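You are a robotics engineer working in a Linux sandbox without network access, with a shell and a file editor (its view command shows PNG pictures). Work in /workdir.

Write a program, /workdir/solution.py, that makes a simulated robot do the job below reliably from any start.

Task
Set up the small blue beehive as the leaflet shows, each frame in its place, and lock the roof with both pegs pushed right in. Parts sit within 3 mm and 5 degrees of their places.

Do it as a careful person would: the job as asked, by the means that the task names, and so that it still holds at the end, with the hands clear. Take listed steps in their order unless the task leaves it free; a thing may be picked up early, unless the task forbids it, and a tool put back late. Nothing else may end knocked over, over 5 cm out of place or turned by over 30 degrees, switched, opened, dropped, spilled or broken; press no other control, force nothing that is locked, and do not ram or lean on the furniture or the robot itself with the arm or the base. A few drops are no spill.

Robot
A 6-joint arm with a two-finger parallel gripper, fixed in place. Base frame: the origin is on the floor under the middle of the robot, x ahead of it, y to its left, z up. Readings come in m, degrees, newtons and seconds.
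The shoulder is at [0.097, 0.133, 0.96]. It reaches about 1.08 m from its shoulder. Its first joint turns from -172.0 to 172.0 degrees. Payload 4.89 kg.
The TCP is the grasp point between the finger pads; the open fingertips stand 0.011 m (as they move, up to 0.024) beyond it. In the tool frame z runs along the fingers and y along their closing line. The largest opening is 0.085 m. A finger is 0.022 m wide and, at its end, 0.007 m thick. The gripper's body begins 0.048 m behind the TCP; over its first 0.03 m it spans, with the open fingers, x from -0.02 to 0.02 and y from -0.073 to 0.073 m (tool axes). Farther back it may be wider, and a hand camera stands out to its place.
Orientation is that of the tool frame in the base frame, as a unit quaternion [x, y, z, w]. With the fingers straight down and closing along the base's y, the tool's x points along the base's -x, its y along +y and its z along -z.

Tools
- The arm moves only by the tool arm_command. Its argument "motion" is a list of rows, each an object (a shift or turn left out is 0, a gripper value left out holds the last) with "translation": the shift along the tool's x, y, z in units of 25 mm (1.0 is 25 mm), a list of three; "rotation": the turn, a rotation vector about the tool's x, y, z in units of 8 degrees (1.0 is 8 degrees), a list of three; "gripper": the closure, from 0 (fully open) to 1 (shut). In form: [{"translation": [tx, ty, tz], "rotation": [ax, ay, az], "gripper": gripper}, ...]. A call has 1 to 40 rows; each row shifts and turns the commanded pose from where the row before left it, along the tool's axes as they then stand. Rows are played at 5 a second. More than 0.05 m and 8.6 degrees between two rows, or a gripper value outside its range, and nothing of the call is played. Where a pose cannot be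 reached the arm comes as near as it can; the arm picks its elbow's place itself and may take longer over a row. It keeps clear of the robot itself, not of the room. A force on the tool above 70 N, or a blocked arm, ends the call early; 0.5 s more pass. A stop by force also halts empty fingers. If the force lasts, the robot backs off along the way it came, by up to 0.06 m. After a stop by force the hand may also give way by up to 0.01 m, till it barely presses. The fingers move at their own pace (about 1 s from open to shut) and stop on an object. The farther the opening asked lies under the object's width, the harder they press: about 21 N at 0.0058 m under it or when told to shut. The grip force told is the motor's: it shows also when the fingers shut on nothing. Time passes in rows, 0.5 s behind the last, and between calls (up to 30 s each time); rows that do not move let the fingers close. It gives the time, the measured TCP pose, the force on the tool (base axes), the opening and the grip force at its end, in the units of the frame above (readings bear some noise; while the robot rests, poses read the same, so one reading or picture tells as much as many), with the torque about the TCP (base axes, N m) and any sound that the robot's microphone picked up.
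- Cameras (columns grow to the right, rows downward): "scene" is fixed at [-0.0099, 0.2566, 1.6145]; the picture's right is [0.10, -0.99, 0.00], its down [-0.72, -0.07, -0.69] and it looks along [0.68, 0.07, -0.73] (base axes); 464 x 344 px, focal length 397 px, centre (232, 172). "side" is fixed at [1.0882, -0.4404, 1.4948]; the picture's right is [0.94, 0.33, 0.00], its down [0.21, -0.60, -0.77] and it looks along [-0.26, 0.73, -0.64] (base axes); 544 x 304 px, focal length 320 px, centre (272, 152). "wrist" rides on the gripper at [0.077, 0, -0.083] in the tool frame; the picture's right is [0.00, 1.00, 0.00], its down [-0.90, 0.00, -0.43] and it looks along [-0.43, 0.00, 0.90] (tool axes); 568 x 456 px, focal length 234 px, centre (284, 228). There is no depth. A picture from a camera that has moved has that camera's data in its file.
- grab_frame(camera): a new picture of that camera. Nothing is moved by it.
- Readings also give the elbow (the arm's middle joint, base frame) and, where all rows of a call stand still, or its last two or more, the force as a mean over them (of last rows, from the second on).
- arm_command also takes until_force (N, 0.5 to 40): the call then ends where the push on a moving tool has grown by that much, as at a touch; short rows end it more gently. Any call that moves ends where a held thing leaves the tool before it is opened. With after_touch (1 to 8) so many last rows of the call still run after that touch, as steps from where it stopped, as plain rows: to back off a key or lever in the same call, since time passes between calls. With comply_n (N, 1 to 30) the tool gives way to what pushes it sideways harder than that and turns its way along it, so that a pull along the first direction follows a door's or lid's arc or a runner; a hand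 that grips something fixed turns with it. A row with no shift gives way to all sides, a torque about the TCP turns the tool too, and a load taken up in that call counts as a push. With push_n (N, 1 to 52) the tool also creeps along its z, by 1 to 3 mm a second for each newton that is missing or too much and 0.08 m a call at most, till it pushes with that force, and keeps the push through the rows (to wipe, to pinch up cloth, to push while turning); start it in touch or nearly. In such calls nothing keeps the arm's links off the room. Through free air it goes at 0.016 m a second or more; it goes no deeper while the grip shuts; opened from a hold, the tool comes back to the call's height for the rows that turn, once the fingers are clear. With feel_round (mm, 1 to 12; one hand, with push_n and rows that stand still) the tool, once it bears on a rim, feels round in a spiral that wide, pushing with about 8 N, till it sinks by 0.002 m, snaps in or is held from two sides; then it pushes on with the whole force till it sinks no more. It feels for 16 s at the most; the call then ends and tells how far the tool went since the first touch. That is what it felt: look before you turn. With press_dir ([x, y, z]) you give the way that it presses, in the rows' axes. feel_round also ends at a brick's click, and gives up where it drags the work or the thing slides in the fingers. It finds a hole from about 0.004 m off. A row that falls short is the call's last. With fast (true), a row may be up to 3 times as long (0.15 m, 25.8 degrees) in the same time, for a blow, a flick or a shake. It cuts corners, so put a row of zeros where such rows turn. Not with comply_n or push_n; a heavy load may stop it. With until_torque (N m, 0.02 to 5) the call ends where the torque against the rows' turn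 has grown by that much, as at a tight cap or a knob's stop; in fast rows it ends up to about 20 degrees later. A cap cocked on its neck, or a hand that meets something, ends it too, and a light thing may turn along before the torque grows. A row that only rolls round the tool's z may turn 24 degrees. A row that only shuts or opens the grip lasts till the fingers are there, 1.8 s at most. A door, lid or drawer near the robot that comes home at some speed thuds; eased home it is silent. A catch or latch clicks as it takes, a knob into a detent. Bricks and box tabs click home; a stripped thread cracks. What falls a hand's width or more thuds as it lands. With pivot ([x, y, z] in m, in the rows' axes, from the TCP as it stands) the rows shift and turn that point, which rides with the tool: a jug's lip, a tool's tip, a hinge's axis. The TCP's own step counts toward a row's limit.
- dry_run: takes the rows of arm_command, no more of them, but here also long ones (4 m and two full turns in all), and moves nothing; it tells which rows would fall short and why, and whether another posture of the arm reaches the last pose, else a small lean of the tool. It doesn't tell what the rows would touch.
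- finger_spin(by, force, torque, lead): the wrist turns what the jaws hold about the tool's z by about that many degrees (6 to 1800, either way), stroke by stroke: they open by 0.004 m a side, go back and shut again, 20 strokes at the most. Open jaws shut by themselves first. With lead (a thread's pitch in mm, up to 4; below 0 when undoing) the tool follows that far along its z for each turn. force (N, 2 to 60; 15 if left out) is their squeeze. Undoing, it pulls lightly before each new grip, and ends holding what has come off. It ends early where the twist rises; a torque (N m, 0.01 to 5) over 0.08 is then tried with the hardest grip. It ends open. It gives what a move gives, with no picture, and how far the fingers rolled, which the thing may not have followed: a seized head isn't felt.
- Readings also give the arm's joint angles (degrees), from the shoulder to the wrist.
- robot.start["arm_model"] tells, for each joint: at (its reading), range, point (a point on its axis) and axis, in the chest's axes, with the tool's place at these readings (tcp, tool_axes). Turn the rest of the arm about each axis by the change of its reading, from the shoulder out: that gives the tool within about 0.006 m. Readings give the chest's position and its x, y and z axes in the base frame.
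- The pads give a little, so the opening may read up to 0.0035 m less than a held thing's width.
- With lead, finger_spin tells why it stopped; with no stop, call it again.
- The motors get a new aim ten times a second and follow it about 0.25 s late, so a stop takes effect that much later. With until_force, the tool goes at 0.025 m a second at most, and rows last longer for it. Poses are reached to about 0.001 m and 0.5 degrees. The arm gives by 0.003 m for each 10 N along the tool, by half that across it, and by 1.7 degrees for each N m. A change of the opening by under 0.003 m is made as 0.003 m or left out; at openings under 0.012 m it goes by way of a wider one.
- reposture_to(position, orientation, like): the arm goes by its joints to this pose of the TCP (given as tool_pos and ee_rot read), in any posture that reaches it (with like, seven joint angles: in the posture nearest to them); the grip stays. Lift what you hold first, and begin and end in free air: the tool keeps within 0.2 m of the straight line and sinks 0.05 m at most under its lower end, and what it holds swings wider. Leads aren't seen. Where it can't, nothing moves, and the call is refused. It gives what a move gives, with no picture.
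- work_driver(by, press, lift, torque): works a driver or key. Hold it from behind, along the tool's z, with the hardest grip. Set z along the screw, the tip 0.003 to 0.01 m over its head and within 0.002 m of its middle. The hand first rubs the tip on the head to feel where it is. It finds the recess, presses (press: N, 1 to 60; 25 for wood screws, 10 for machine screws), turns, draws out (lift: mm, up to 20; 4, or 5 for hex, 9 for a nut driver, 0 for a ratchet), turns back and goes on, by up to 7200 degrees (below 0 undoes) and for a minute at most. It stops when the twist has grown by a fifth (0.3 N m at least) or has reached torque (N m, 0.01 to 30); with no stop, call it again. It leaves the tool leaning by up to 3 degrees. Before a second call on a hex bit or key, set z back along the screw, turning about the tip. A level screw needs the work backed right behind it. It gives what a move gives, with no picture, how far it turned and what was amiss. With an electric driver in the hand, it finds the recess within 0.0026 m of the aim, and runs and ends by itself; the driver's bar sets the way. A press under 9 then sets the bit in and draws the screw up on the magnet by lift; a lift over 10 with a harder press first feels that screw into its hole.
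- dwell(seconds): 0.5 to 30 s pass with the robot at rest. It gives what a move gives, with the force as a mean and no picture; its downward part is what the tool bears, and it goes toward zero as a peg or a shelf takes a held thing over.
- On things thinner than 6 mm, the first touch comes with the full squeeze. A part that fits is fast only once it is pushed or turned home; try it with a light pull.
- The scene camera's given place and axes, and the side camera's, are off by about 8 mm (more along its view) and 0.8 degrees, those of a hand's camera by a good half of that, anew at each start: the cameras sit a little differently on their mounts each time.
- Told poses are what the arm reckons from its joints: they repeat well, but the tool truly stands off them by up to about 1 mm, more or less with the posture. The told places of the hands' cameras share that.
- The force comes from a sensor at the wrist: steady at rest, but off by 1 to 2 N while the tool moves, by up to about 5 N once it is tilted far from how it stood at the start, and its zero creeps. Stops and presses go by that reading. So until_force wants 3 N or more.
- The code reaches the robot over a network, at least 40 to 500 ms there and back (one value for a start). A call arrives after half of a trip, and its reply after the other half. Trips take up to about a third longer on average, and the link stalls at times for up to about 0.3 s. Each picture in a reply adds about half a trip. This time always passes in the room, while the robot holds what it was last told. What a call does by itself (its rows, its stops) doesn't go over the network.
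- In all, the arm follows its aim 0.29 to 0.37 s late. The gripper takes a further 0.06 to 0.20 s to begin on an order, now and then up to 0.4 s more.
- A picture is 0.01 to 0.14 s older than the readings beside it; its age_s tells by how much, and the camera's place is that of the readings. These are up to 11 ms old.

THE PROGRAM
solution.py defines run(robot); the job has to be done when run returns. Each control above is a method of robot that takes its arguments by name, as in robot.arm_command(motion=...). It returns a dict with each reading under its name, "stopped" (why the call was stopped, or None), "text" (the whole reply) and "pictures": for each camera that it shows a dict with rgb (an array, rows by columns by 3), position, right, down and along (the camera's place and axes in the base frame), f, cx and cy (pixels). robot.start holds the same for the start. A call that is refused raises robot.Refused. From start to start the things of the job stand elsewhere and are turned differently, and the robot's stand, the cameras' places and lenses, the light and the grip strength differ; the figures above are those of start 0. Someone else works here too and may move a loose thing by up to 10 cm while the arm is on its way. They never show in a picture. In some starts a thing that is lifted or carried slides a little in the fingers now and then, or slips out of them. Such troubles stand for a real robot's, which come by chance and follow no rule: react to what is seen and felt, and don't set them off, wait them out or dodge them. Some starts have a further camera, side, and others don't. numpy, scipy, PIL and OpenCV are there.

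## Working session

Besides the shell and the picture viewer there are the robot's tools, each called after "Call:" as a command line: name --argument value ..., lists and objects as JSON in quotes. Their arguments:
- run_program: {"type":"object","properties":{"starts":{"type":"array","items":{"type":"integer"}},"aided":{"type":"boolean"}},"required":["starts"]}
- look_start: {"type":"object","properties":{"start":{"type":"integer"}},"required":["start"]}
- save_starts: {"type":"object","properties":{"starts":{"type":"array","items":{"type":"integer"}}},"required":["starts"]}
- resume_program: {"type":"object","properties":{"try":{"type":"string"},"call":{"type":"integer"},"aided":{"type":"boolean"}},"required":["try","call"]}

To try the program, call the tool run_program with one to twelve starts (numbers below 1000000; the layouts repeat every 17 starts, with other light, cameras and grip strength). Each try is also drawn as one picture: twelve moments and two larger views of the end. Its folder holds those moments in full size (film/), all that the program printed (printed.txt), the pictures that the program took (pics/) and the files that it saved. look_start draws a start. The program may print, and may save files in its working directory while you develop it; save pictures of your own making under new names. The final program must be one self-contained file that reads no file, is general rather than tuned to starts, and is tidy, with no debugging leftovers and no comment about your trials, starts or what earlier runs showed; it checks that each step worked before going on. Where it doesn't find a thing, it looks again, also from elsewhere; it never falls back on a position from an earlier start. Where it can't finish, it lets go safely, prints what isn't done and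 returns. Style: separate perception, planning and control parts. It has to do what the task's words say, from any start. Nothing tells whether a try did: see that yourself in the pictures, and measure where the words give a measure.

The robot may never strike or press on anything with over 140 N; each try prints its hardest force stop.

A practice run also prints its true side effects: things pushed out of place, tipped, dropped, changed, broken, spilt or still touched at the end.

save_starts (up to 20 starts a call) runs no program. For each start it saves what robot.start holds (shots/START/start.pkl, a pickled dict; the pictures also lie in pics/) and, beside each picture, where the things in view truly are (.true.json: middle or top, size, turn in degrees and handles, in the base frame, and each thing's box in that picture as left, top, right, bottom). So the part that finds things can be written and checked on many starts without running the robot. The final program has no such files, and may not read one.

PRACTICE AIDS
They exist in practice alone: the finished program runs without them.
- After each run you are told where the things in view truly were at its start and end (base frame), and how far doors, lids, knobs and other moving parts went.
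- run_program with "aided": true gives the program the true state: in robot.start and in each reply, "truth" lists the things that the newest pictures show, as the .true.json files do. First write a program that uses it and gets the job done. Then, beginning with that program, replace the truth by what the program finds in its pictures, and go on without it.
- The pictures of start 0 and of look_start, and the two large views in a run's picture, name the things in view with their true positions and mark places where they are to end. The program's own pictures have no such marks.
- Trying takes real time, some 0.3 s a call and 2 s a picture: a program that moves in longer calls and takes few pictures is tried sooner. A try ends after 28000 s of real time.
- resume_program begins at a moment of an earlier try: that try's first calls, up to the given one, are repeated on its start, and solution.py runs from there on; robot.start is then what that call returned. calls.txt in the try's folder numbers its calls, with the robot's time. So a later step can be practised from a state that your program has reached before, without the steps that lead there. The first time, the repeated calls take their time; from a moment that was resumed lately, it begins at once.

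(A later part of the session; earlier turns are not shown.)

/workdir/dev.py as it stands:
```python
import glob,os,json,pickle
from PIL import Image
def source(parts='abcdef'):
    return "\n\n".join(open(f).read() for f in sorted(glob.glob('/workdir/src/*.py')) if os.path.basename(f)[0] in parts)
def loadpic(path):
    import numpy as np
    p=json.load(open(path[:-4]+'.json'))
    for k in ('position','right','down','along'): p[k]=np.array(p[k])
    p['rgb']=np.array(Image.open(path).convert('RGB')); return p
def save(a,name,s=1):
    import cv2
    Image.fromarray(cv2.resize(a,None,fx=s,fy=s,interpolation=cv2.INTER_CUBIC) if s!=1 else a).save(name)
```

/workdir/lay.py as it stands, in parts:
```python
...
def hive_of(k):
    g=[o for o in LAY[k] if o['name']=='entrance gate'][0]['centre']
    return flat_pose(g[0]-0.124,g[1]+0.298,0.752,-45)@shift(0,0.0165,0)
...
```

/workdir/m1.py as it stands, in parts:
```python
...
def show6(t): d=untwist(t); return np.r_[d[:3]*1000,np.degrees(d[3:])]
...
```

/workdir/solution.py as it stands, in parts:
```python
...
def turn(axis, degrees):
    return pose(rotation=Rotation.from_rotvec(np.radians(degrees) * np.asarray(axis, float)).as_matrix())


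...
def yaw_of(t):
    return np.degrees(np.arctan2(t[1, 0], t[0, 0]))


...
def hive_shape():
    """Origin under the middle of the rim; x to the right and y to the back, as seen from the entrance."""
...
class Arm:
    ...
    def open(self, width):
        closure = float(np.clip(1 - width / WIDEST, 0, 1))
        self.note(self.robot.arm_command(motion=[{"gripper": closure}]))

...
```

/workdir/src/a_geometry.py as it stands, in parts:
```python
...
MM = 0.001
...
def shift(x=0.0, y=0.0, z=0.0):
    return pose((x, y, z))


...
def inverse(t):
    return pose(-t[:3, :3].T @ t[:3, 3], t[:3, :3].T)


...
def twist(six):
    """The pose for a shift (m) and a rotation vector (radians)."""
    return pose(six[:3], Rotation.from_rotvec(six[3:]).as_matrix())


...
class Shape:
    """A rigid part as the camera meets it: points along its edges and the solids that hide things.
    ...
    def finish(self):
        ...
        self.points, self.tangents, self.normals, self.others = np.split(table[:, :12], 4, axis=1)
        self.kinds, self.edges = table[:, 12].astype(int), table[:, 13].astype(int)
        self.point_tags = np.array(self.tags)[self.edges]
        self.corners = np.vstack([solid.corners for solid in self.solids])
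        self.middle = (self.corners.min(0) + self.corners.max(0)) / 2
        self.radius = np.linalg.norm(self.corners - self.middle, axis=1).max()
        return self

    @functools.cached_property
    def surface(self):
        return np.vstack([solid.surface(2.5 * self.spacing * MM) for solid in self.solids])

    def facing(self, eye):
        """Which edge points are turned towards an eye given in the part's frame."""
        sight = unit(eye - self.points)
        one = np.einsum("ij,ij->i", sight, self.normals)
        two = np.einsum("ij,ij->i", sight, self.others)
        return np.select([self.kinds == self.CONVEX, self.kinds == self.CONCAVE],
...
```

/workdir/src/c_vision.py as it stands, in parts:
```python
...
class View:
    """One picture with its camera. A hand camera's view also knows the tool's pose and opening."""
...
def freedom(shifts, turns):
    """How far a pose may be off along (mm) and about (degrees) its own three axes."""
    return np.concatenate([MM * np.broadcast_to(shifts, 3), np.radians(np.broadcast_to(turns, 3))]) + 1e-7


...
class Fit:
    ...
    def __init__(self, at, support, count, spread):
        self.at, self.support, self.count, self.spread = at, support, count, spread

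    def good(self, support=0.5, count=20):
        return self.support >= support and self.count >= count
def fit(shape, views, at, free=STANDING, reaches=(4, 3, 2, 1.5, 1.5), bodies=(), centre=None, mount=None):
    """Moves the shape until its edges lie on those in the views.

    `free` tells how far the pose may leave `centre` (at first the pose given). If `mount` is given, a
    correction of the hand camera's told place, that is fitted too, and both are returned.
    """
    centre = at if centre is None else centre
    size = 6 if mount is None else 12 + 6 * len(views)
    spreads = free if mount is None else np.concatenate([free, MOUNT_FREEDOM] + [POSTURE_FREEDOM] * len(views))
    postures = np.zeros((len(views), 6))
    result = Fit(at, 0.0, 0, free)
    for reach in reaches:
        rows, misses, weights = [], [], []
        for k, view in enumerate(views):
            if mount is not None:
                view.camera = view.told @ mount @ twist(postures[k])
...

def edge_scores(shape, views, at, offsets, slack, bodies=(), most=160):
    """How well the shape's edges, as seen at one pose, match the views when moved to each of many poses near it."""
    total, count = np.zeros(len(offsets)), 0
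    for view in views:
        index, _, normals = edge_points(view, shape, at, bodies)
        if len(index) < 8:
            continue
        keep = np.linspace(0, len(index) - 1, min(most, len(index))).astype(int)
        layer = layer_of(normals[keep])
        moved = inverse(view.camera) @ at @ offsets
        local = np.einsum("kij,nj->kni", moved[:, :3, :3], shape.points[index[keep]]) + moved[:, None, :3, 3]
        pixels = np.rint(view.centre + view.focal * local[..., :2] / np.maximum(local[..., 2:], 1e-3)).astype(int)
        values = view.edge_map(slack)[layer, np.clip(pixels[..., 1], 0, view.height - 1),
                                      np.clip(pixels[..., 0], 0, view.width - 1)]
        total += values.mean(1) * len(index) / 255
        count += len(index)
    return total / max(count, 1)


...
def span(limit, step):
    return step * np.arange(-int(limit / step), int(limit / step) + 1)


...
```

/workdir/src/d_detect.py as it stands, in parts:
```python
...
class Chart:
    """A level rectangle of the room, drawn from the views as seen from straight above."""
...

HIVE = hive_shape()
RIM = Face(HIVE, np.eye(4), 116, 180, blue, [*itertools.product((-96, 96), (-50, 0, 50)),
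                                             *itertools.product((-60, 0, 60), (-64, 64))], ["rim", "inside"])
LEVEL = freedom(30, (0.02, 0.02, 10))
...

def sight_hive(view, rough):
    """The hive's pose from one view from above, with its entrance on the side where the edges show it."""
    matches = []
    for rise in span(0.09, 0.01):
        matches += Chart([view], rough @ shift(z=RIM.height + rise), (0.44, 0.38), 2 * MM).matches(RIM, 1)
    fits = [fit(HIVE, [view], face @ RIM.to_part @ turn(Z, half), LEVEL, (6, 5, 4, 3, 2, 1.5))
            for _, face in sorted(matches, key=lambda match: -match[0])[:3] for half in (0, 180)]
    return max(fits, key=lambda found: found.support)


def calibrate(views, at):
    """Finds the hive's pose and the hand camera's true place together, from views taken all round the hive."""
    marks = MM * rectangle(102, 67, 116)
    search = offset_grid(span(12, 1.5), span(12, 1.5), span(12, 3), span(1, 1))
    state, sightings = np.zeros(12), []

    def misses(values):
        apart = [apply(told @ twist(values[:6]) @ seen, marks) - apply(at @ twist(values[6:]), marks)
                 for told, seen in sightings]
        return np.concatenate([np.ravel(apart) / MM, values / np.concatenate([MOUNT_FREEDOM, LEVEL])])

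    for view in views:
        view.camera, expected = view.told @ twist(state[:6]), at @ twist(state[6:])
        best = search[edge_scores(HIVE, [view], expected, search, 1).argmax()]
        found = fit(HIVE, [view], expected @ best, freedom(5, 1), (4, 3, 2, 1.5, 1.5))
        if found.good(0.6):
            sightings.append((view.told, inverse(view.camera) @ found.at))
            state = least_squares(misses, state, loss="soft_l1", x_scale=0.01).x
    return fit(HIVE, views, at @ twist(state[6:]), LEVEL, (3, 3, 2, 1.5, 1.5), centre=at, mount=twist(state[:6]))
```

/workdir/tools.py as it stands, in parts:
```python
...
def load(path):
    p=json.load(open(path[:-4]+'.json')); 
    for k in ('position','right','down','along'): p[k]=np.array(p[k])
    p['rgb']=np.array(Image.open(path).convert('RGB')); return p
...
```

Call:
run_program --starts '[0,1,4,7,8,11,12,13,15,16]' --aided true

```text
start 0: the program ran to its end; ended at 125 s after 41 calls; force stops 0; side effects: none; picture: runs/008_start0/film.png
truly, at the start (base frame, m): red-marked honey frame middle [0.501, 0.623, 0.806], turned -45.0 degrees; pale wax frame middle [0.599, 0.525, 0.806], turned -45.0 degrees; pale wax frame middle [0.469, 0.656, 0.806], turned -45.0 degrees; red-marked honey frame middle [0.566, 0.558, 0.806], turned -45.0 degrees; frame feeder middle [0.534, 0.591, 0.806], turned -45.0 degrees; entrance gate middle [0.819, 0.065, 0.778], turned -45.0 degrees; crown board middle [0.414, 0.463, 0.766], turned -45.0 degrees; queen cage middle [1.015, 0.016, 0.747], turned 150.0 degrees; cork bung middle [0.79, 0.028, 0.763], turned 105.0 degrees; hive roof middle [0.914, 0.248, 0.811], turned 51.0 degrees; roof peg middle [0.62, 0.25, 0.76], turned -121.0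 degrees; roof peg middle [0.651, 0.18, 0.76], turned 79.0 degrees
truly, at the end (base frame, m): red-marked honey frame middle [0.501, 0.623, 0.806], turned -45.0 degrees; pale wax frame middle [0.599, 0.525, 0.806], turned -45.0 degrees; pale wax frame middle [0.469, 0.656, 0.806], turned -45.0 degrees; red-marked honey frame middle [0.566, 0.558, 0.806], turned -45.0 degrees; frame feeder middle [0.534, 0.591, 0.806], turned -45.0 degrees; entrance gate middle [0.819, 0.065, 0.778], turned -45.0 degrees; crown board middle [0.414, 0.463, 0.766], turned -45.0 degrees; queen cage middle [1.015, 0.016, 0.747], turned 150.0 degrees; cork bung middle [0.79, 0.028, 0.763], turned 105.0 degrees; hive roof middle [0.914, 0.248, 0.811], turned 51.0 degrees; roof peg middle [0.62, 0.25, 0.76], turned -121.0 degrees; roof peg middle [0.651, 0.18, 0.76], turned 79.0 degrees; hive leaflet middle [1.187, 0.44, 0.873], turned -35.0 degrees; hive body middle [0.695, 0.363, 0.81], turned -45.0 degrees; hive board middle [0.668, 0.336, 0.791], turned -45.0 degrees
first [0.7091 0.3727 0.7543] 135.2 0.8818443804034583
cal [0.7072 0.375  0.7515] 135.01 0.84 [1.5 0.4 3.7] [0.01 0.14 0.2 ] 1.8s

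start 1: the program ran to its end; ended at 133 s after 40 calls; force stops 0; side effects: none; picture: runs/008_start1/film.png
truly, at the start (base frame, m): red-marked honey frame middle [0.466, 0.729, 0.806], turned -45.0 degrees; pale wax frame middle [0.563, 0.632, 0.806], turned -45.0 degrees; pale wax frame middle [0.433, 0.762, 0.806], turned -45.0 degrees; red-marked honey frame middle [0.531, 0.664, 0.806], turned -45.0 degrees; frame feeder middle [0.498, 0.697, 0.806], turned -45.0 degrees; entrance gate middle [0.783, 0.171, 0.778], turned -45.0 degrees; crown board middle [0.303, 0.634, 0.766], turned -22.0 degrees; queen cage middle [0.899, 0.033, 0.747], turned 137.0 degrees; cork bung middle [0.74, 0.149, 0.763], turned -44.0 degrees; hive roof middle [0.923, 0.272, 0.811], turned 132.0 degrees; roof peg middle [0.628, 0.305, 0.76], turned 86.0 degrees; roof peg middle [0.745, 0.286, 0.76], turned 48.0 degrees
truly, at the end (base frame, m): red-marked honey frame middle [0.466, 0.729, 0.806], turned -45.0 degrees; pale wax frame middle [0.563, 0.632, 0.806], turned -45.0 degrees; pale wax frame middle [0.433, 0.762, 0.806], turned -45.0 degrees; red-marked honey frame middle [0.531, 0.664, 0.806], turned -45.0 degrees; frame feeder middle [0.498, 0.697, 0.806], turned -45.0 degrees; entrance gate middle [0.783, 0.171, 0.778], turned -45.0 degrees; crown board middle [0.303, 0.634, 0.766], turned -22.0 degrees; queen cage middle [0.899, 0.033, 0.747], turned 137.0 degrees; cork bung middle [0.74, 0.149, 0.763], turned -44.0 degrees; hive roof middle [0.923, 0.272, 0.811], turned 132.0 degrees; roof peg middle [0.628, 0.305, 0.76], turned 86.0 degrees; roof peg middle [0.745, 0.286, 0.76], turned 48.0 degrees; hive leaflet middle [1.131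, 0.609, 0.873], turned -44.0 degrees; hive body middle [0.66, 0.469, 0.81], turned -45.0 degrees; hive board middle [0.633, 0.442, 0.791], turned -45.0 degrees
first [0.6729 0.4788 0.7506] 135.1 0.8887015177065767
cal [0.6726 0.4815 0.7526] 134.99 0.86 [ 2.7  2.5 -0.9] [ 0.02 -0.07  0.06] 1.6s

start 4: the program ran to its end; ended at 117 s after 38 calls; force stops 0; side effects: none; picture: runs/008_start4/film.png
truly, at the start (base frame, m): red-marked honey frame middle [0.537, 0.658, 0.806], turned -45.0 degrees; pale wax frame middle [0.634, 0.561, 0.806], turned -45.0 degrees; pale wax frame middle [0.504, 0.691, 0.806], turned -45.0 degrees; red-marked honey frame middle [0.602, 0.593, 0.806], turned -45.0 degrees; frame feeder middle [0.569, 0.626, 0.806], turned -45.0 degrees; entrance gate middle [0.854, 0.1, 0.778], turned -45.0 degrees; crown board middle [0.449, 0.499, 0.766], turned -45.0 degrees; queen cage middle [0.957, 0.038, 0.779], turned -25.0 degrees; cork bung middle [0.851, 0.153, 0.763], turned 138.0 degrees; hive roof middle [0.957, 0.275, 0.811], turned 52.0 degrees; roof peg middle [0.611, 0.222, 0.76], turned 126.0 degrees; roof peg middle [0.691, 0.206, 0.76], turned 57.0 degrees
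truly, at the end (base frame, m): red-marked honey frame middle [0.537, 0.658, 0.806], turned -45.0 degrees; pale wax frame middle [0.634, 0.561, 0.806], turned -45.0 degrees; pale wax frame middle [0.504, 0.691, 0.806], turned -45.0 degrees; red-marked honey frame middle [0.602, 0.593, 0.806], turned -45.0 degrees; frame feeder middle [0.569, 0.626, 0.806], turned -45.0 degrees; entrance gate middle [0.854, 0.1, 0.778], turned -45.0 degrees; crown board middle [0.449, 0.499, 0.766], turned -45.0 degrees; queen cage middle [0.957, 0.038, 0.779], turned -25.0 degrees; cork bung middle [0.851, 0.153, 0.763], turned 138.0 degrees; hive roof middle [0.957, 0.275, 0.811], turned 52.0 degrees; roof peg middle [0.611, 0.222, 0.76], turned 126.0 degrees; roof peg middle [0.691, 0.206, 0.76], turned 57.0 degrees; hive body middle [0.731, 0.398, 0.81], turned -45.0 degrees; hive board middle [0.704, 0.371, 0.791], turned -45.0 degrees; hive leaflet middle [1.207, 0.464, 0.873], turned -43.0 degrees
first [0.7335 0.4126 0.7587] 135.8 0.8302158273381295
cal [0.7422 0.4105 0.7533] 135.0 0.83 [-4.3  2.5  6.5] [-0.01 -0.56  0.6 ] 2.2s
no viewpoint survey2

start 7: the program ran to its end; ended at 113 s after 40 calls; force stops 0; side effects: none; picture: runs/008_start7/film.png
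truly, at the start (base frame, m): red-marked honey frame middle [0.36, 0.694, 0.806], turned -45.0 degrees; pale wax frame middle [0.457, 0.596, 0.806], turned -45.0 degrees; pale wax frame middle [0.327, 0.726, 0.806], turned -45.0 degrees; red-marked honey frame middle [0.425, 0.629, 0.806], turned -45.0 degrees; frame feeder middle [0.392, 0.661, 0.806], turned -45.0 degrees; entrance gate middle [0.677, 0.136, 0.778], turned -45.0 degrees; crown board middle [0.189, 0.609, 0.766], turned -40.0 degrees; queen cage middle [0.655, 0.052, 0.779], turned 104.0 degrees; cork bung middle [0.622, 0.12, 0.763], turned 146.0 degrees; hive roof middle [0.852, 0.302, 0.811], turned 148.0 degrees; roof peg middle [0.547, 0.236, 0.76], turned -45.0 degrees; roof peg middle [0.595, 0.225, 0.76], turned -87.0 degrees; hive body middle [0.554, 0.434, 0.81], turned -45.0 degrees
truly, at the end (base frame, m): red-marked honey frame middle [0.36, 0.694, 0.806], turned -45.0 degrees; pale wax frame middle [0.457, 0.596, 0.806], turned -45.0 degrees; pale wax frame middle [0.327, 0.726, 0.806], turned -45.0 degrees; red-marked honey frame middle [0.425, 0.629, 0.806], turned -45.0 degrees; frame feeder middle [0.392, 0.661, 0.806], turned -45.0 degrees; entrance gate middle [0.677, 0.136, 0.778], turned -45.0 degrees; crown board middle [0.189, 0.609, 0.766], turned -40.0 degrees; queen cage middle [0.655, 0.052, 0.779], turned 104.0 degrees; cork bung middle [0.622, 0.12, 0.763], turned 146.0 degrees; hive roof middle [0.852, 0.302, 0.811], turned 148.0 degrees; roof peg middle [0.547, 0.236, 0.76], turned -45.0 degrees; roof peg middle [0.595, 0.225, 0.76], turned -87.0 degrees; hive leaflet middle [1.052, 0.54, 0.873], turned -44.0 degrees; hive body middle [0.554, 0.434, 0.81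], turned -45.0 degrees; hive board middle [0.527, 0.407, 0.791], turned -45.0 degrees
first [0.5645 0.4448 0.7457] 135.4 0.8399366085578447
cal [0.566  0.4452 0.7517] 135.17 0.84 [-1.8 -2.8 -4.4] [-0.07  0.09  0.43] 1.6s

start 8: the program ran to its end; ended at 118 s after 40 calls; force stops 0; side effects: none; picture: runs/008_start8/film.png
truly, at the start (base frame, m): red-marked honey frame middle [0.325, 0.588, 0.806], turned -45.0 degrees; pale wax frame middle [0.422, 0.49, 0.806], turned -45.0 degrees; pale wax frame middle [0.292, 0.62, 0.806], turned -45.0 degrees; red-marked honey frame middle [0.39, 0.523, 0.806], turned -45.0 degrees; frame feeder middle [0.357, 0.555, 0.806], turned -45.0 degrees; entrance gate middle [0.642, 0.03, 0.778], turned -45.0 degrees; crown board middle [0.233, 0.453, 0.766], turned -32.0 degrees; queen cage middle [0.591, 0.143, 0.779], turned 6.0 degrees; cork bung middle [0.58, 0.057, 0.763], turned -45.0 degrees; hive roof middle [0.8, 0.168, 0.811], turned 51.0 degrees; roof peg middle [0.465, 0.139, 0.76], turned -120.0 degrees; roof peg middle [0.532, 0.068, 0.76], turned 148.0 degrees
truly, at the end (base frame, m): red-marked honey frame middle [0.325, 0.588, 0.806], turned -45.0 degrees; pale wax frame middle [0.422, 0.49, 0.806], turned -45.0 degrees; pale wax frame middle [0.292, 0.62, 0.806], turned -45.0 degrees; red-marked honey frame middle [0.39, 0.523, 0.806], turned -45.0 degrees; frame feeder middle [0.357, 0.555, 0.806], turned -45.0 degrees; entrance gate middle [0.642, 0.03, 0.778], turned -45.0 degrees; crown board middle [0.233, 0.453, 0.766], turned -32.0 degrees; queen cage middle [0.591, 0.143, 0.779], turned 6.0 degrees; cork bung middle [0.58, 0.057, 0.763], turned -45.0 degrees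; hive roof middle [0.8, 0.168, 0.811], turned 51.0 degrees; roof peg middle [0.465, 0.139, 0.76], turned -120.0 degrees; roof peg middle [0.532, 0.068, 0.76], turned 148.0 degrees; hive leaflet middle [0.955, 0.43, 0.873], turned -54.0 degrees; label feeder middle [0.856, 0.064, 0.582], turned -45.0 degrees; green tape gun middle [1.017, 0.225, 0.574], turned 45.0 degrees; hive body middle [0.519, 0.328, 0.81], turned -45.0 degrees
truly, parts that move: fruit cabinet fifth third drawer slides from 0 (shut) to 296 (open) mm: 0 at the start, 0 to 0 on the way, 0 at the end
first [0.5331 0.3414 0.7441] 135.3 0.8669871794871795
cal [0.5303 0.3395 0.7527] 135.27 0.8 [ 2.4 -0.1 -7.8] [ 0.17 -0.31  0.02] 1.9s

start 11: the program ran to its end; ended at 122 s after 40 calls; force stops 0; side effects: none; picture: runs/008_start11/film.png
truly, at the start (base frame, m): red-marked honey frame middle [0.431, 0.764, 0.806], turned -45.0 degrees; pale wax frame middle [0.528, 0.667, 0.806], turned -45.0 degrees; pale wax frame middle [0.398, 0.797, 0.806], turned -45.0 degrees; red-marked honey frame middle [0.496, 0.699, 0.806], turned -45.0 degrees; frame feeder middle [0.463, 0.732, 0.806], turned -45.0 degrees; entrance gate middle [0.748, 0.206, 0.778], turned -45.0 degrees; crown board middle [0.351, 0.634, 0.766], turned 138.0 degrees; queen cage middle [0.843, 0.059, 0.747], turned 129.0 degrees; cork bung middle [0.718, 0.141, 0.763], turned -148.0 degrees; hive roof middle [0.894, 0.361, 0.811], turned 137.0 degrees; roof peg middle [0.565, 0.332, 0.76], turned 10.0 degrees; roof peg middle [0.722, 0.362, 0.76], turned -14.0 degrees
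truly, at the end (base frame, m): red-marked honey frame middle [0.431, 0.764, 0.806], turned -45.0 degrees; pale wax frame middle [0.528, 0.667, 0.806], turned -45.0 degrees; pale wax frame middle [0.398, 0.797, 0.806], turned -45.0 degrees; red-marked honey frame middle [0.496, 0.699, 0.806], turned -45.0 degrees; frame feeder middle [0.463, 0.732, 0.806], turned -45.0 degrees; entrance gate middle [0.748, 0.206, 0.778], turned -45.0 degrees; crown board middle [0.351, 0.634, 0.766], turned 138.0 degrees; queen cage middle [0.843, 0.059, 0.747], turned 129.0 degrees; cork bung middle [0.718, 0.141, 0.763], turned -148.0 degrees; hive roof middle [0.894, 0.361, 0.811], turned 137.0 degrees; roof peg middle [0.565, 0.332, 0.76], turned 10.0 degrees; roof peg middle [0.722, 0.362, 0.76], turned -14.0 degrees; hive leaflet middle [1.099, 0.584, 0.873], turned -39.0 degrees; hive body middle [0.625, 0.505, 0.81], turned -45.0 degrees; hive board middle [0.598, 0.477, 0.791], turned -45.0 degrees; label feeder middle [0.962, 0.241, 0.582], turned -45.0 degrees
first [0.6383 0.5157 0.7546] 134.8 0.8906942392909897
cal [0.6364 0.516  0.7522] 134.91 0.82 [-0.2 -2.2  1.3] [-0.02  0.3  -0.06] 1.6s

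start 12: the program ran to its end; ended at 73 s after 36 calls; force stops 0; side effects: none; picture: runs/008_start12/film.png
truly, at the start (base frame, m): red-marked honey frame middle [0.289, 0.623, 0.806], turned -45.0 degrees; pale wax frame middle [0.387, 0.525, 0.806], turned -45.0 degrees; pale wax frame middle [0.257, 0.656, 0.806], turned -45.0 degrees; red-marked honey frame middle [0.354, 0.558, 0.806], turned -45.0 degrees; frame feeder middle [0.322, 0.59, 0.806], turned -45.0 degrees; entrance gate middle [0.607, 0.065, 0.778], turned -45.0 degrees; crown board middle [0.221, 0.465, 0.766], turned -35.0 degrees; queen cage middle [0.665, -0.047, 0.779], turned -96.0 degrees; cork bung middle [0.572, 0.026, 0.763], turned 115.0 degrees; hive roof middle [0.67, 0.185, 0.811], turned -55.0 degrees; roof peg middle [0.448, 0.202, 0.76], turned 34.0 degrees; roof peg middle [0.508, 0.133, 0.76], turned -45.0 degrees
truly, at the end (base frame, m): red-marked honey frame middle [0.289, 0.623, 0.806], turned -45.0 degrees; pale wax frame middle [0.387, 0.525, 0.806], turned -45.0 degrees; pale wax frame middle [0.257, 0.656, 0.806], turned -45.0 degrees; red-marked honey frame middle [0.354, 0.558, 0.806], turned -45.0 degrees; frame feeder middle [0.322, 0.59, 0.806], turned -45.0 degrees; entrance gate middle [0.607, 0.065, 0.778], turned -45.0 degrees; crown board middle [0.221, 0.465, 0.766], turned -35.0 degrees; queen cage middle [0.665, -0.047, 0.779], turned -96.0 degrees; cork bung middle [0.572, 0.026, 0.763], turned 115.0 degrees; hive roof middle [0.67, 0.185, 0.811], turned -55.0 degrees; roof peg middle [0.448, 0.202, 0.76], turned 34.0 degrees; roof peg middle [0.508, 0.133, 0.76], turned -45.0 degrees; hive board middle [0.456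, 0.336, 0.791], turned -45.0 degrees; hive body middle [0.483, 0.363, 0.81], turned -45.0 degrees
first [0.4953 0.3737 0.7564] -44.6 0.8557142857142858
cal [0.4948 0.3752 0.7522] -44.72 0.92 [ 1.3 -2.1  3.3] [-0.36  0.04  0.09] 1.5s

start 13: the program ran to its end; ended at 122 s after 40 calls; force stops 0; side effects: none; picture: runs/008_start13/film.png
truly, at the start (base frame, m): red-marked honey frame middle [0.395, 0.658, 0.806], turned -45.0 degrees; pale wax frame middle [0.493, 0.561, 0.806], turned -45.0 degrees; pale wax frame middle [0.363, 0.691, 0.806], turned -45.0 degrees; red-marked honey frame middle [0.46, 0.593, 0.806], turned -45.0 degrees; frame feeder middle [0.428, 0.626, 0.806], turned -45.0 degrees; entrance gate middle [0.713, 0.101, 0.778], turned -45.0 degrees; crown board middle [0.247, 0.55, 0.766], turned 109.0 degrees; queen cage middle [0.559, 0.148, 0.779], turned 85.0 degrees; cork bung middle [0.689, 0.068, 0.763], turned -121.0 degrees; hive roof middle [0.85, 0.26, 0.811], turned -93.0 degrees; roof peg middle [0.52, 0.191, 0.76], turned -98.0 degrees; roof peg middle [0.627, 0.175, 0.76], turned -60.0 degrees; hive body middle [0.589, 0.399, 0.81], turned -45.0 degrees; hive board middle [0.562, 0.371, 0.791], turned -45.0 degrees
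truly, at the end (base frame, m): red-marked honey frame middle [0.395, 0.658, 0.806], turned -45.0 degrees; pale wax frame middle [0.493, 0.561, 0.806], turned -45.0 degrees; pale wax frame middle [0.363, 0.691, 0.806], turned -45.0 degrees; red-marked honey frame middle [0.46, 0.593, 0.806], turned -45.0 degrees; frame feeder middle [0.428, 0.626, 0.806], turned -45.0 degrees; entrance gate middle [0.713, 0.101, 0.778], turned -45.0 degrees; crown board middle [0.247, 0.55, 0.766], turned 109.0 degrees; queen cage middle [0.559, 0.148, 0.779], turned 85.0 degrees; cork bung middle [0.689, 0.068, 0.763], turned -121.0 degrees; hive roof middle [0.85, 0.26, 0.811], turned -93.0 degrees; roof peg middle [0.52, 0.191, 0.76], turned -98.0 degrees; roof peg middle [0.627, 0.175, 0.76], turned -60.0 degrees; hive leaflet middle [1.029, 0.507, 0.873], turned -43.0 degrees; hive body middle [0.589, 0.399, 0.81], turned -45.0 degrees; hive board middle [0.562, 0.371, 0.791], turned -45.0 degrees
first [0.6012 0.4122 0.7383] 135.5 0.8213256484149856
cal [0.6014 0.4106 0.7528] 135.11 0.82 [ -2.   -0.3 -13.5] [-0.46  0.04  0.31] 1.6s

start 15: the program ran to its end; ended at 126 s after 40 calls; force stops 0; side effects: none; picture: runs/008_start15/film.png
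truly, at the start (base frame, m): red-marked honey frame middle [0.431, 0.623, 0.806], turned -45.0 degrees; pale wax frame middle [0.528, 0.525, 0.806], turned -45.0 degrees; pale wax frame middle [0.398, 0.655, 0.806], turned -45.0 degrees; red-marked honey frame middle [0.496, 0.558, 0.806], turned -45.0 degrees; frame feeder middle [0.463, 0.59, 0.806], turned -45.0 degrees; entrance gate middle [0.748, 0.065, 0.778], turned -45.0 degrees; crown board middle [0.343, 0.463, 0.766], turned -45.0 degrees; queen cage middle [0.822, 0.071, 0.779], turned 74.0 degrees; cork bung middle [0.645, 0.075, 0.763], turned -30.0 degrees; hive roof middle [0.923, 0.215, 0.811], turned -162.0 degrees; roof peg middle [0.58, 0.191, 0.76], turned 82.0 degrees; roof peg middle [0.693, 0.16, 0.76], turned -15.0 degrees
truly, at the end (base frame, m): red-marked honey frame middle [0.431, 0.623, 0.806], turned -45.0 degrees; pale wax frame middle [0.528, 0.525, 0.806], turned -45.0 degrees; pale wax frame middle [0.398, 0.655, 0.806], turned -45.0 degrees; red-marked honey frame middle [0.496, 0.558, 0.806], turned -45.0 degrees; frame feeder middle [0.463, 0.59, 0.806], turned -45.0 degrees; entrance gate middle [0.748, 0.065, 0.778], turned -45.0 degrees; crown board middle [0.343, 0.463, 0.766], turned -45.0 degrees; queen cage middle [0.822, 0.071, 0.779], turned 74.0 degrees; cork bung middle [0.645, 0.075, 0.763], turned -30.0 degrees; hive roof middle [0.923, 0.215, 0.811], turned -162.0 degrees; roof peg middle [0.58, 0.191, 0.76], turned 82.0 degrees; roof peg middle [0.693, 0.16, 0.76], turned -15.0 degrees; hive leaflet middle [1.133, 0.421, 0.873], turned -46.0 degrees; hive body middle [0.625, 0.363, 0.81], turned -45.0 degrees; hive board middle [0.598, 0.336, 0.791],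 turned -45.0 degrees
first [0.6387 0.3731 0.7493] 135.3 0.9134615384615384
cal [0.6364 0.3752 0.7529] 135.07 0.86 [ 2.6  0.8 -3. ] [-0.06  0.1   0.22] 1.8s

start 16: the program ran to its end; ended at 131 s after 40 calls; force stops 0; side effects: none; picture: runs/008_start16/film.png
truly, at the start (base frame, m): red-marked honey frame middle [0.537, 0.588, 0.806], turned -45.0 degrees; pale wax frame middle [0.634, 0.49, 0.806], turned -45.0 degrees; pale wax frame middle [0.504, 0.62, 0.806], turned -45.0 degrees; red-marked honey frame middle [0.602, 0.523, 0.806], turned -45.0 degrees; frame feeder middle [0.569, 0.555, 0.806], turned -45.0 degrees; entrance gate middle [0.854, 0.03, 0.778], turned -45.0 degrees; crown board middle [0.449, 0.428, 0.766], turned -45.0 degrees; queen cage middle [0.888, -0.103, 0.779], turned -73.0 degrees; cork bung middle [0.779, 0.027, 0.763], turned -102.0 degrees; hive roof middle [0.989, 0.147, 0.811], turned 86.0 degrees; roof peg middle [0.67, 0.19, 0.76], turned 161.0 degrees; roof peg middle [0.73, 0.064, 0.76], turned -36.0 degrees
truly, at the end (base frame, m): red-marked honey frame middle [0.537, 0.588, 0.806], turned -45.0 degrees; pale wax frame middle [0.634, 0.49, 0.806], turned -45.0 degrees; pale wax frame middle [0.504, 0.62, 0.806], turned -45.0 degrees; red-marked honey frame middle [0.602, 0.523, 0.806], turned -45.0 degrees; frame feeder middle [0.569, 0.555, 0.806], turned -45.0 degrees; entrance gate middle [0.854, 0.03, 0.778], turned -45.0 degrees; crown board middle [0.449, 0.428, 0.766], turned -45.0 degrees; queen cage middle [0.888, -0.103, 0.779], turned -73.0 degrees; cork bung middle [0.779, 0.027, 0.763], turned -102.0 degrees; hive roof middle [0.989, 0.147, 0.811], turned 86.0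 degrees; roof peg middle [0.67, 0.19, 0.76], turned 161.0 degrees; roof peg middle [0.73, 0.064, 0.76], turned -36.0 degrees; hive leaflet middle [1.247, 0.394, 0.873], turned -40.0 degrees; hive body middle [0.731, 0.328, 0.81], turned -45.0 degrees; hive board middle [0.704, 0.301, 0.791], turned -45.0 degrees
first [0.7368 0.3398 0.751 ] 135.7 0.8717948717948718
cal [0.7424 0.3402 0.7518] 135.19 0.87 [-0.4  4.2  0.7] [-0.08 -0.52  0.49] 1.6s
```

```bash
ls /workdir/runs
```

```text
002_start1
003_start10
004_start10
005_start10
006_start10
007_start10
008_start0
008_start1
008_start11
008_start12
008_start13
008_start15
008_start16
008_start4
008_start7
008_start8
```

```bash
cd /workdir && python - <<'EOF'
s=open('src/d_detect.py').read()
s=s.replace("    return max(fits, key=lambda found: found.support)\n\n\ndef calibrate","    return max(fits, key=lambda found: found.evidence)\n\n\ndef calibrate")
open('src/d_detect.py','w').write(s)
s=open('src/c_vision.py').read()
s=s.replace("        self.at, self.support, self.count, self.spread = at, support, count, spread\n","        self.at, self.support, self.count, self.spread = at, support, count, spread\n        self.evidence = (support - 0.5) * count\n")
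open('src/c_vision.py','w').write(s)
EOF
cat > t.py <<'EOF'
from lay import *
exec(source('d'))
for k in (0,1,4,7,8,11,12,13,15,16):
    d=pickle.load(open(f'runs/008_start{k}/views.pkl','rb')); r=d['views'][0]; v=View(r['pic'],r['tool'],r['opening'])
    f=sight_hive(v,hive_of(k)); g=fit(HIVE,[v],f.at@turn(Z,180),LEVEL); print(k,round(yaw_of(f.at)),round(f.evidence),round(g.evidence),end=' | ')
EOF
python t.py
python -c "
from dev import *
open('solution.py','w').write(source('abcdefh')+'\n\n'+open('cap1.py').read())"
```

```text
0 135 265 248 | 1 -45 272 230 | 4 -44 250 230 | 7 -44 240 202 | 8 -45 248 228 | 11 -45 270 264 | 12 -45 249 196 | 13 -45 230 221 | 15 -45 289 257 | 16 -44 259 229 | 
```

```bash
cd /workdir && python - <<'EOF'
s=open('src/a_geometry.py').read()
s=s.replace('''    @functools.cached_property
    def surface(self):''','''    def only(self, *tags):
        """The same part with only the edges that bear these tags."""
        part = Shape(self.spacing)
        part.solids, part.tags = self.solids, self.tags
        part.rows = [row for row in self.rows if self.tags[row[-1]] in tags]
        return part.finish()

    @functools.cached_property
    def surface(self):''')
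open('src/a_geometry.py','w').write(s)
s=open('src/d_detect.py').read()
i=s.index('def sight_hive'); j=s.index('def calibrate')
s=s[:i]+'''def sight_hive(view, rough):
    """The pose of the hive's box from one view from above, turned as the rough pose is."""
    matches = []
    for rise in span(0.09, 0.01):
        matches += Chart([view], rough @ shift(z=RIM.height + rise), (0.44, 0.38), 2 * MM).matches(RIM, 1)
    fits = []
    for _, face in sorted(matches, key=lambda match: -match[0])[:3]:
        at = face @ RIM.to_part @ turn(Z, 0 if face[:3, 0] @ rough[:3, 0] > 0 else 180)
        fits.append(fit(HIVE_BOX, [view], at, LEVEL, (6, 5, 4, 3, 2, 1.5)))
    return max(fits, key=lambda found: found.support)


def face_entrance(views, at):
    """The hive's pose or its half turn, whichever has the entrance where the views show it."""
    return max((at, at @ turn(Z, 180)), key=lambda turned: check(HIVE_FRONT, views, turned).evidence)


'''+s[j:]
s=s.replace('''HIVE = hive_shape()
''','''HIVE = hive_shape()
HIVE_BOX, HIVE_FRONT = HIVE.only("rim", "inside", "corner"), HIVE.only("guide", "hole")
''')
s=s.replace("edge_scores(HIVE, [view], expected","edge_scores(HIVE_BOX, [view], expected").replace("found = fit(HIVE, [view], expected @ best","found = fit(HIVE_BOX, [view], expected @ best")
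s=s.replace('''    return fit(HIVE, views, at @ twist(state[6:]), LEVEL, (3, 3, 2, 1.5, 1.5), centre=at, mount=twist(state[:6]))''','''    found, mount = fit(HIVE_BOX, views, at @ twist(state[6:]), LEVEL, (3, 3, 2), mount=twist(state[:6]))
    return fit(HIVE, views, face_entrance(views, found.at), LEVEL, (2, 1.5, 1.5), mount=mount)''')
open('src/d_detect.py','w').write(s)
s=open('src/c_vision.py').read()
s=s.replace('''def edge_scores(''','''def check(shape, views, at, bodies=()):
    """How well the views bear out a pose as it is."""
    return fit(shape, views, at, freedom(0.3, 0.1), (2,), bodies)


def edge_scores(''')
s=s.replace('''    centre = at if centre is None else centre
''','''    centre = at if centre is None else centre
''')
open('src/c_vision.py','w').write(s)
EOF
cat > t.py <<'EOF'
from lay import *
exec(source('d'))
for k in (0,1,4,7,8,11,12,13,15,16):
    d=pickle.load(open(f'runs/008_start{k}/views.pkl','rb')); vs=[View(r['pic'],r['tool'],r['opening']) for r in d['views'][:7]]
    f=sight_hive(vs[0],hive_of(k)@turn(Z,180)); g,m=calibrate(vs,f.at); print(k,round(f.support,2),show6(inverse(hive_of(k))@g.at),round(g.support,2),show6(m),[round(check(HIVE_FRONT,vs,g.at@turn(Z,a)).evidence) for a in (0,180)])
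EOF
python t.py
python -c "
from dev import *
open('solution.py','w').write(source('abcdefh')+'\n\n'+open('cap1.py').read())"
```

```text
0 0.93 [ 0.14  0.65 -0.49 -0.01 -0.   -0.01] 0.92 [ 1.51 -0.02  3.72 -0.09  0.13  0.21] [2, -44]
1 0.93 [ 0.8   1.96  0.66 -0.01 -0.   -0.01] 0.95 [ 2.68  2.14 -0.92 -0.07 -0.08  0.07] [8, -39]
4 0.87 [-0.22  0.96  1.42 -0.01  0.02  0.  ] 0.88 [-4.21  2.25  6.39 -0.07 -0.58  0.58] [-24, -39]
7 0.86 [ 1.31  0.59 -0.28 -0.02 -0.01  0.23] 0.93 [-1.91 -3.29 -4.37 -0.19  0.12  0.39] [8, -46]
8 0.91 [ 0.57  0.32  1.16 -0.02 -0.    0.23] 0.87 [ 2.4  -0.18 -8.25  0.11 -0.31  0.06] [3, -61]
11 0.88 [ 0.28  0.8   0.46 -0.02 -0.01 -0.14] 0.9 [-0.15 -2.73  1.1  -0.17  0.27 -0.02] [-5, -50]
12 0.92 [-0.26  0.46  0.16 -0.    0.02  0.26] 0.92 [ 1.29 -2.13  3.33 -0.36  0.03  0.11] [68, 0]
13 0.89 [ 0.64  0.49  0.75 -0.01 -0.01  0.15] 0.9 [ -2.01  -0.51 -13.44  -0.51   0.05   0.26] [3, -56]
15 0.95 [ 0.15  0.89  1.07 -0.    0.01  0.08] 0.94 [ 2.49  0.58 -3.24 -0.12  0.12  0.21] [4, -48]
16 0.92 [ 0.07  0.91 -0.14  0.    0.01  0.2 ] 0.92 [-0.35  3.93  0.67 -0.14 -0.53  0.47] [-1, -47]
```

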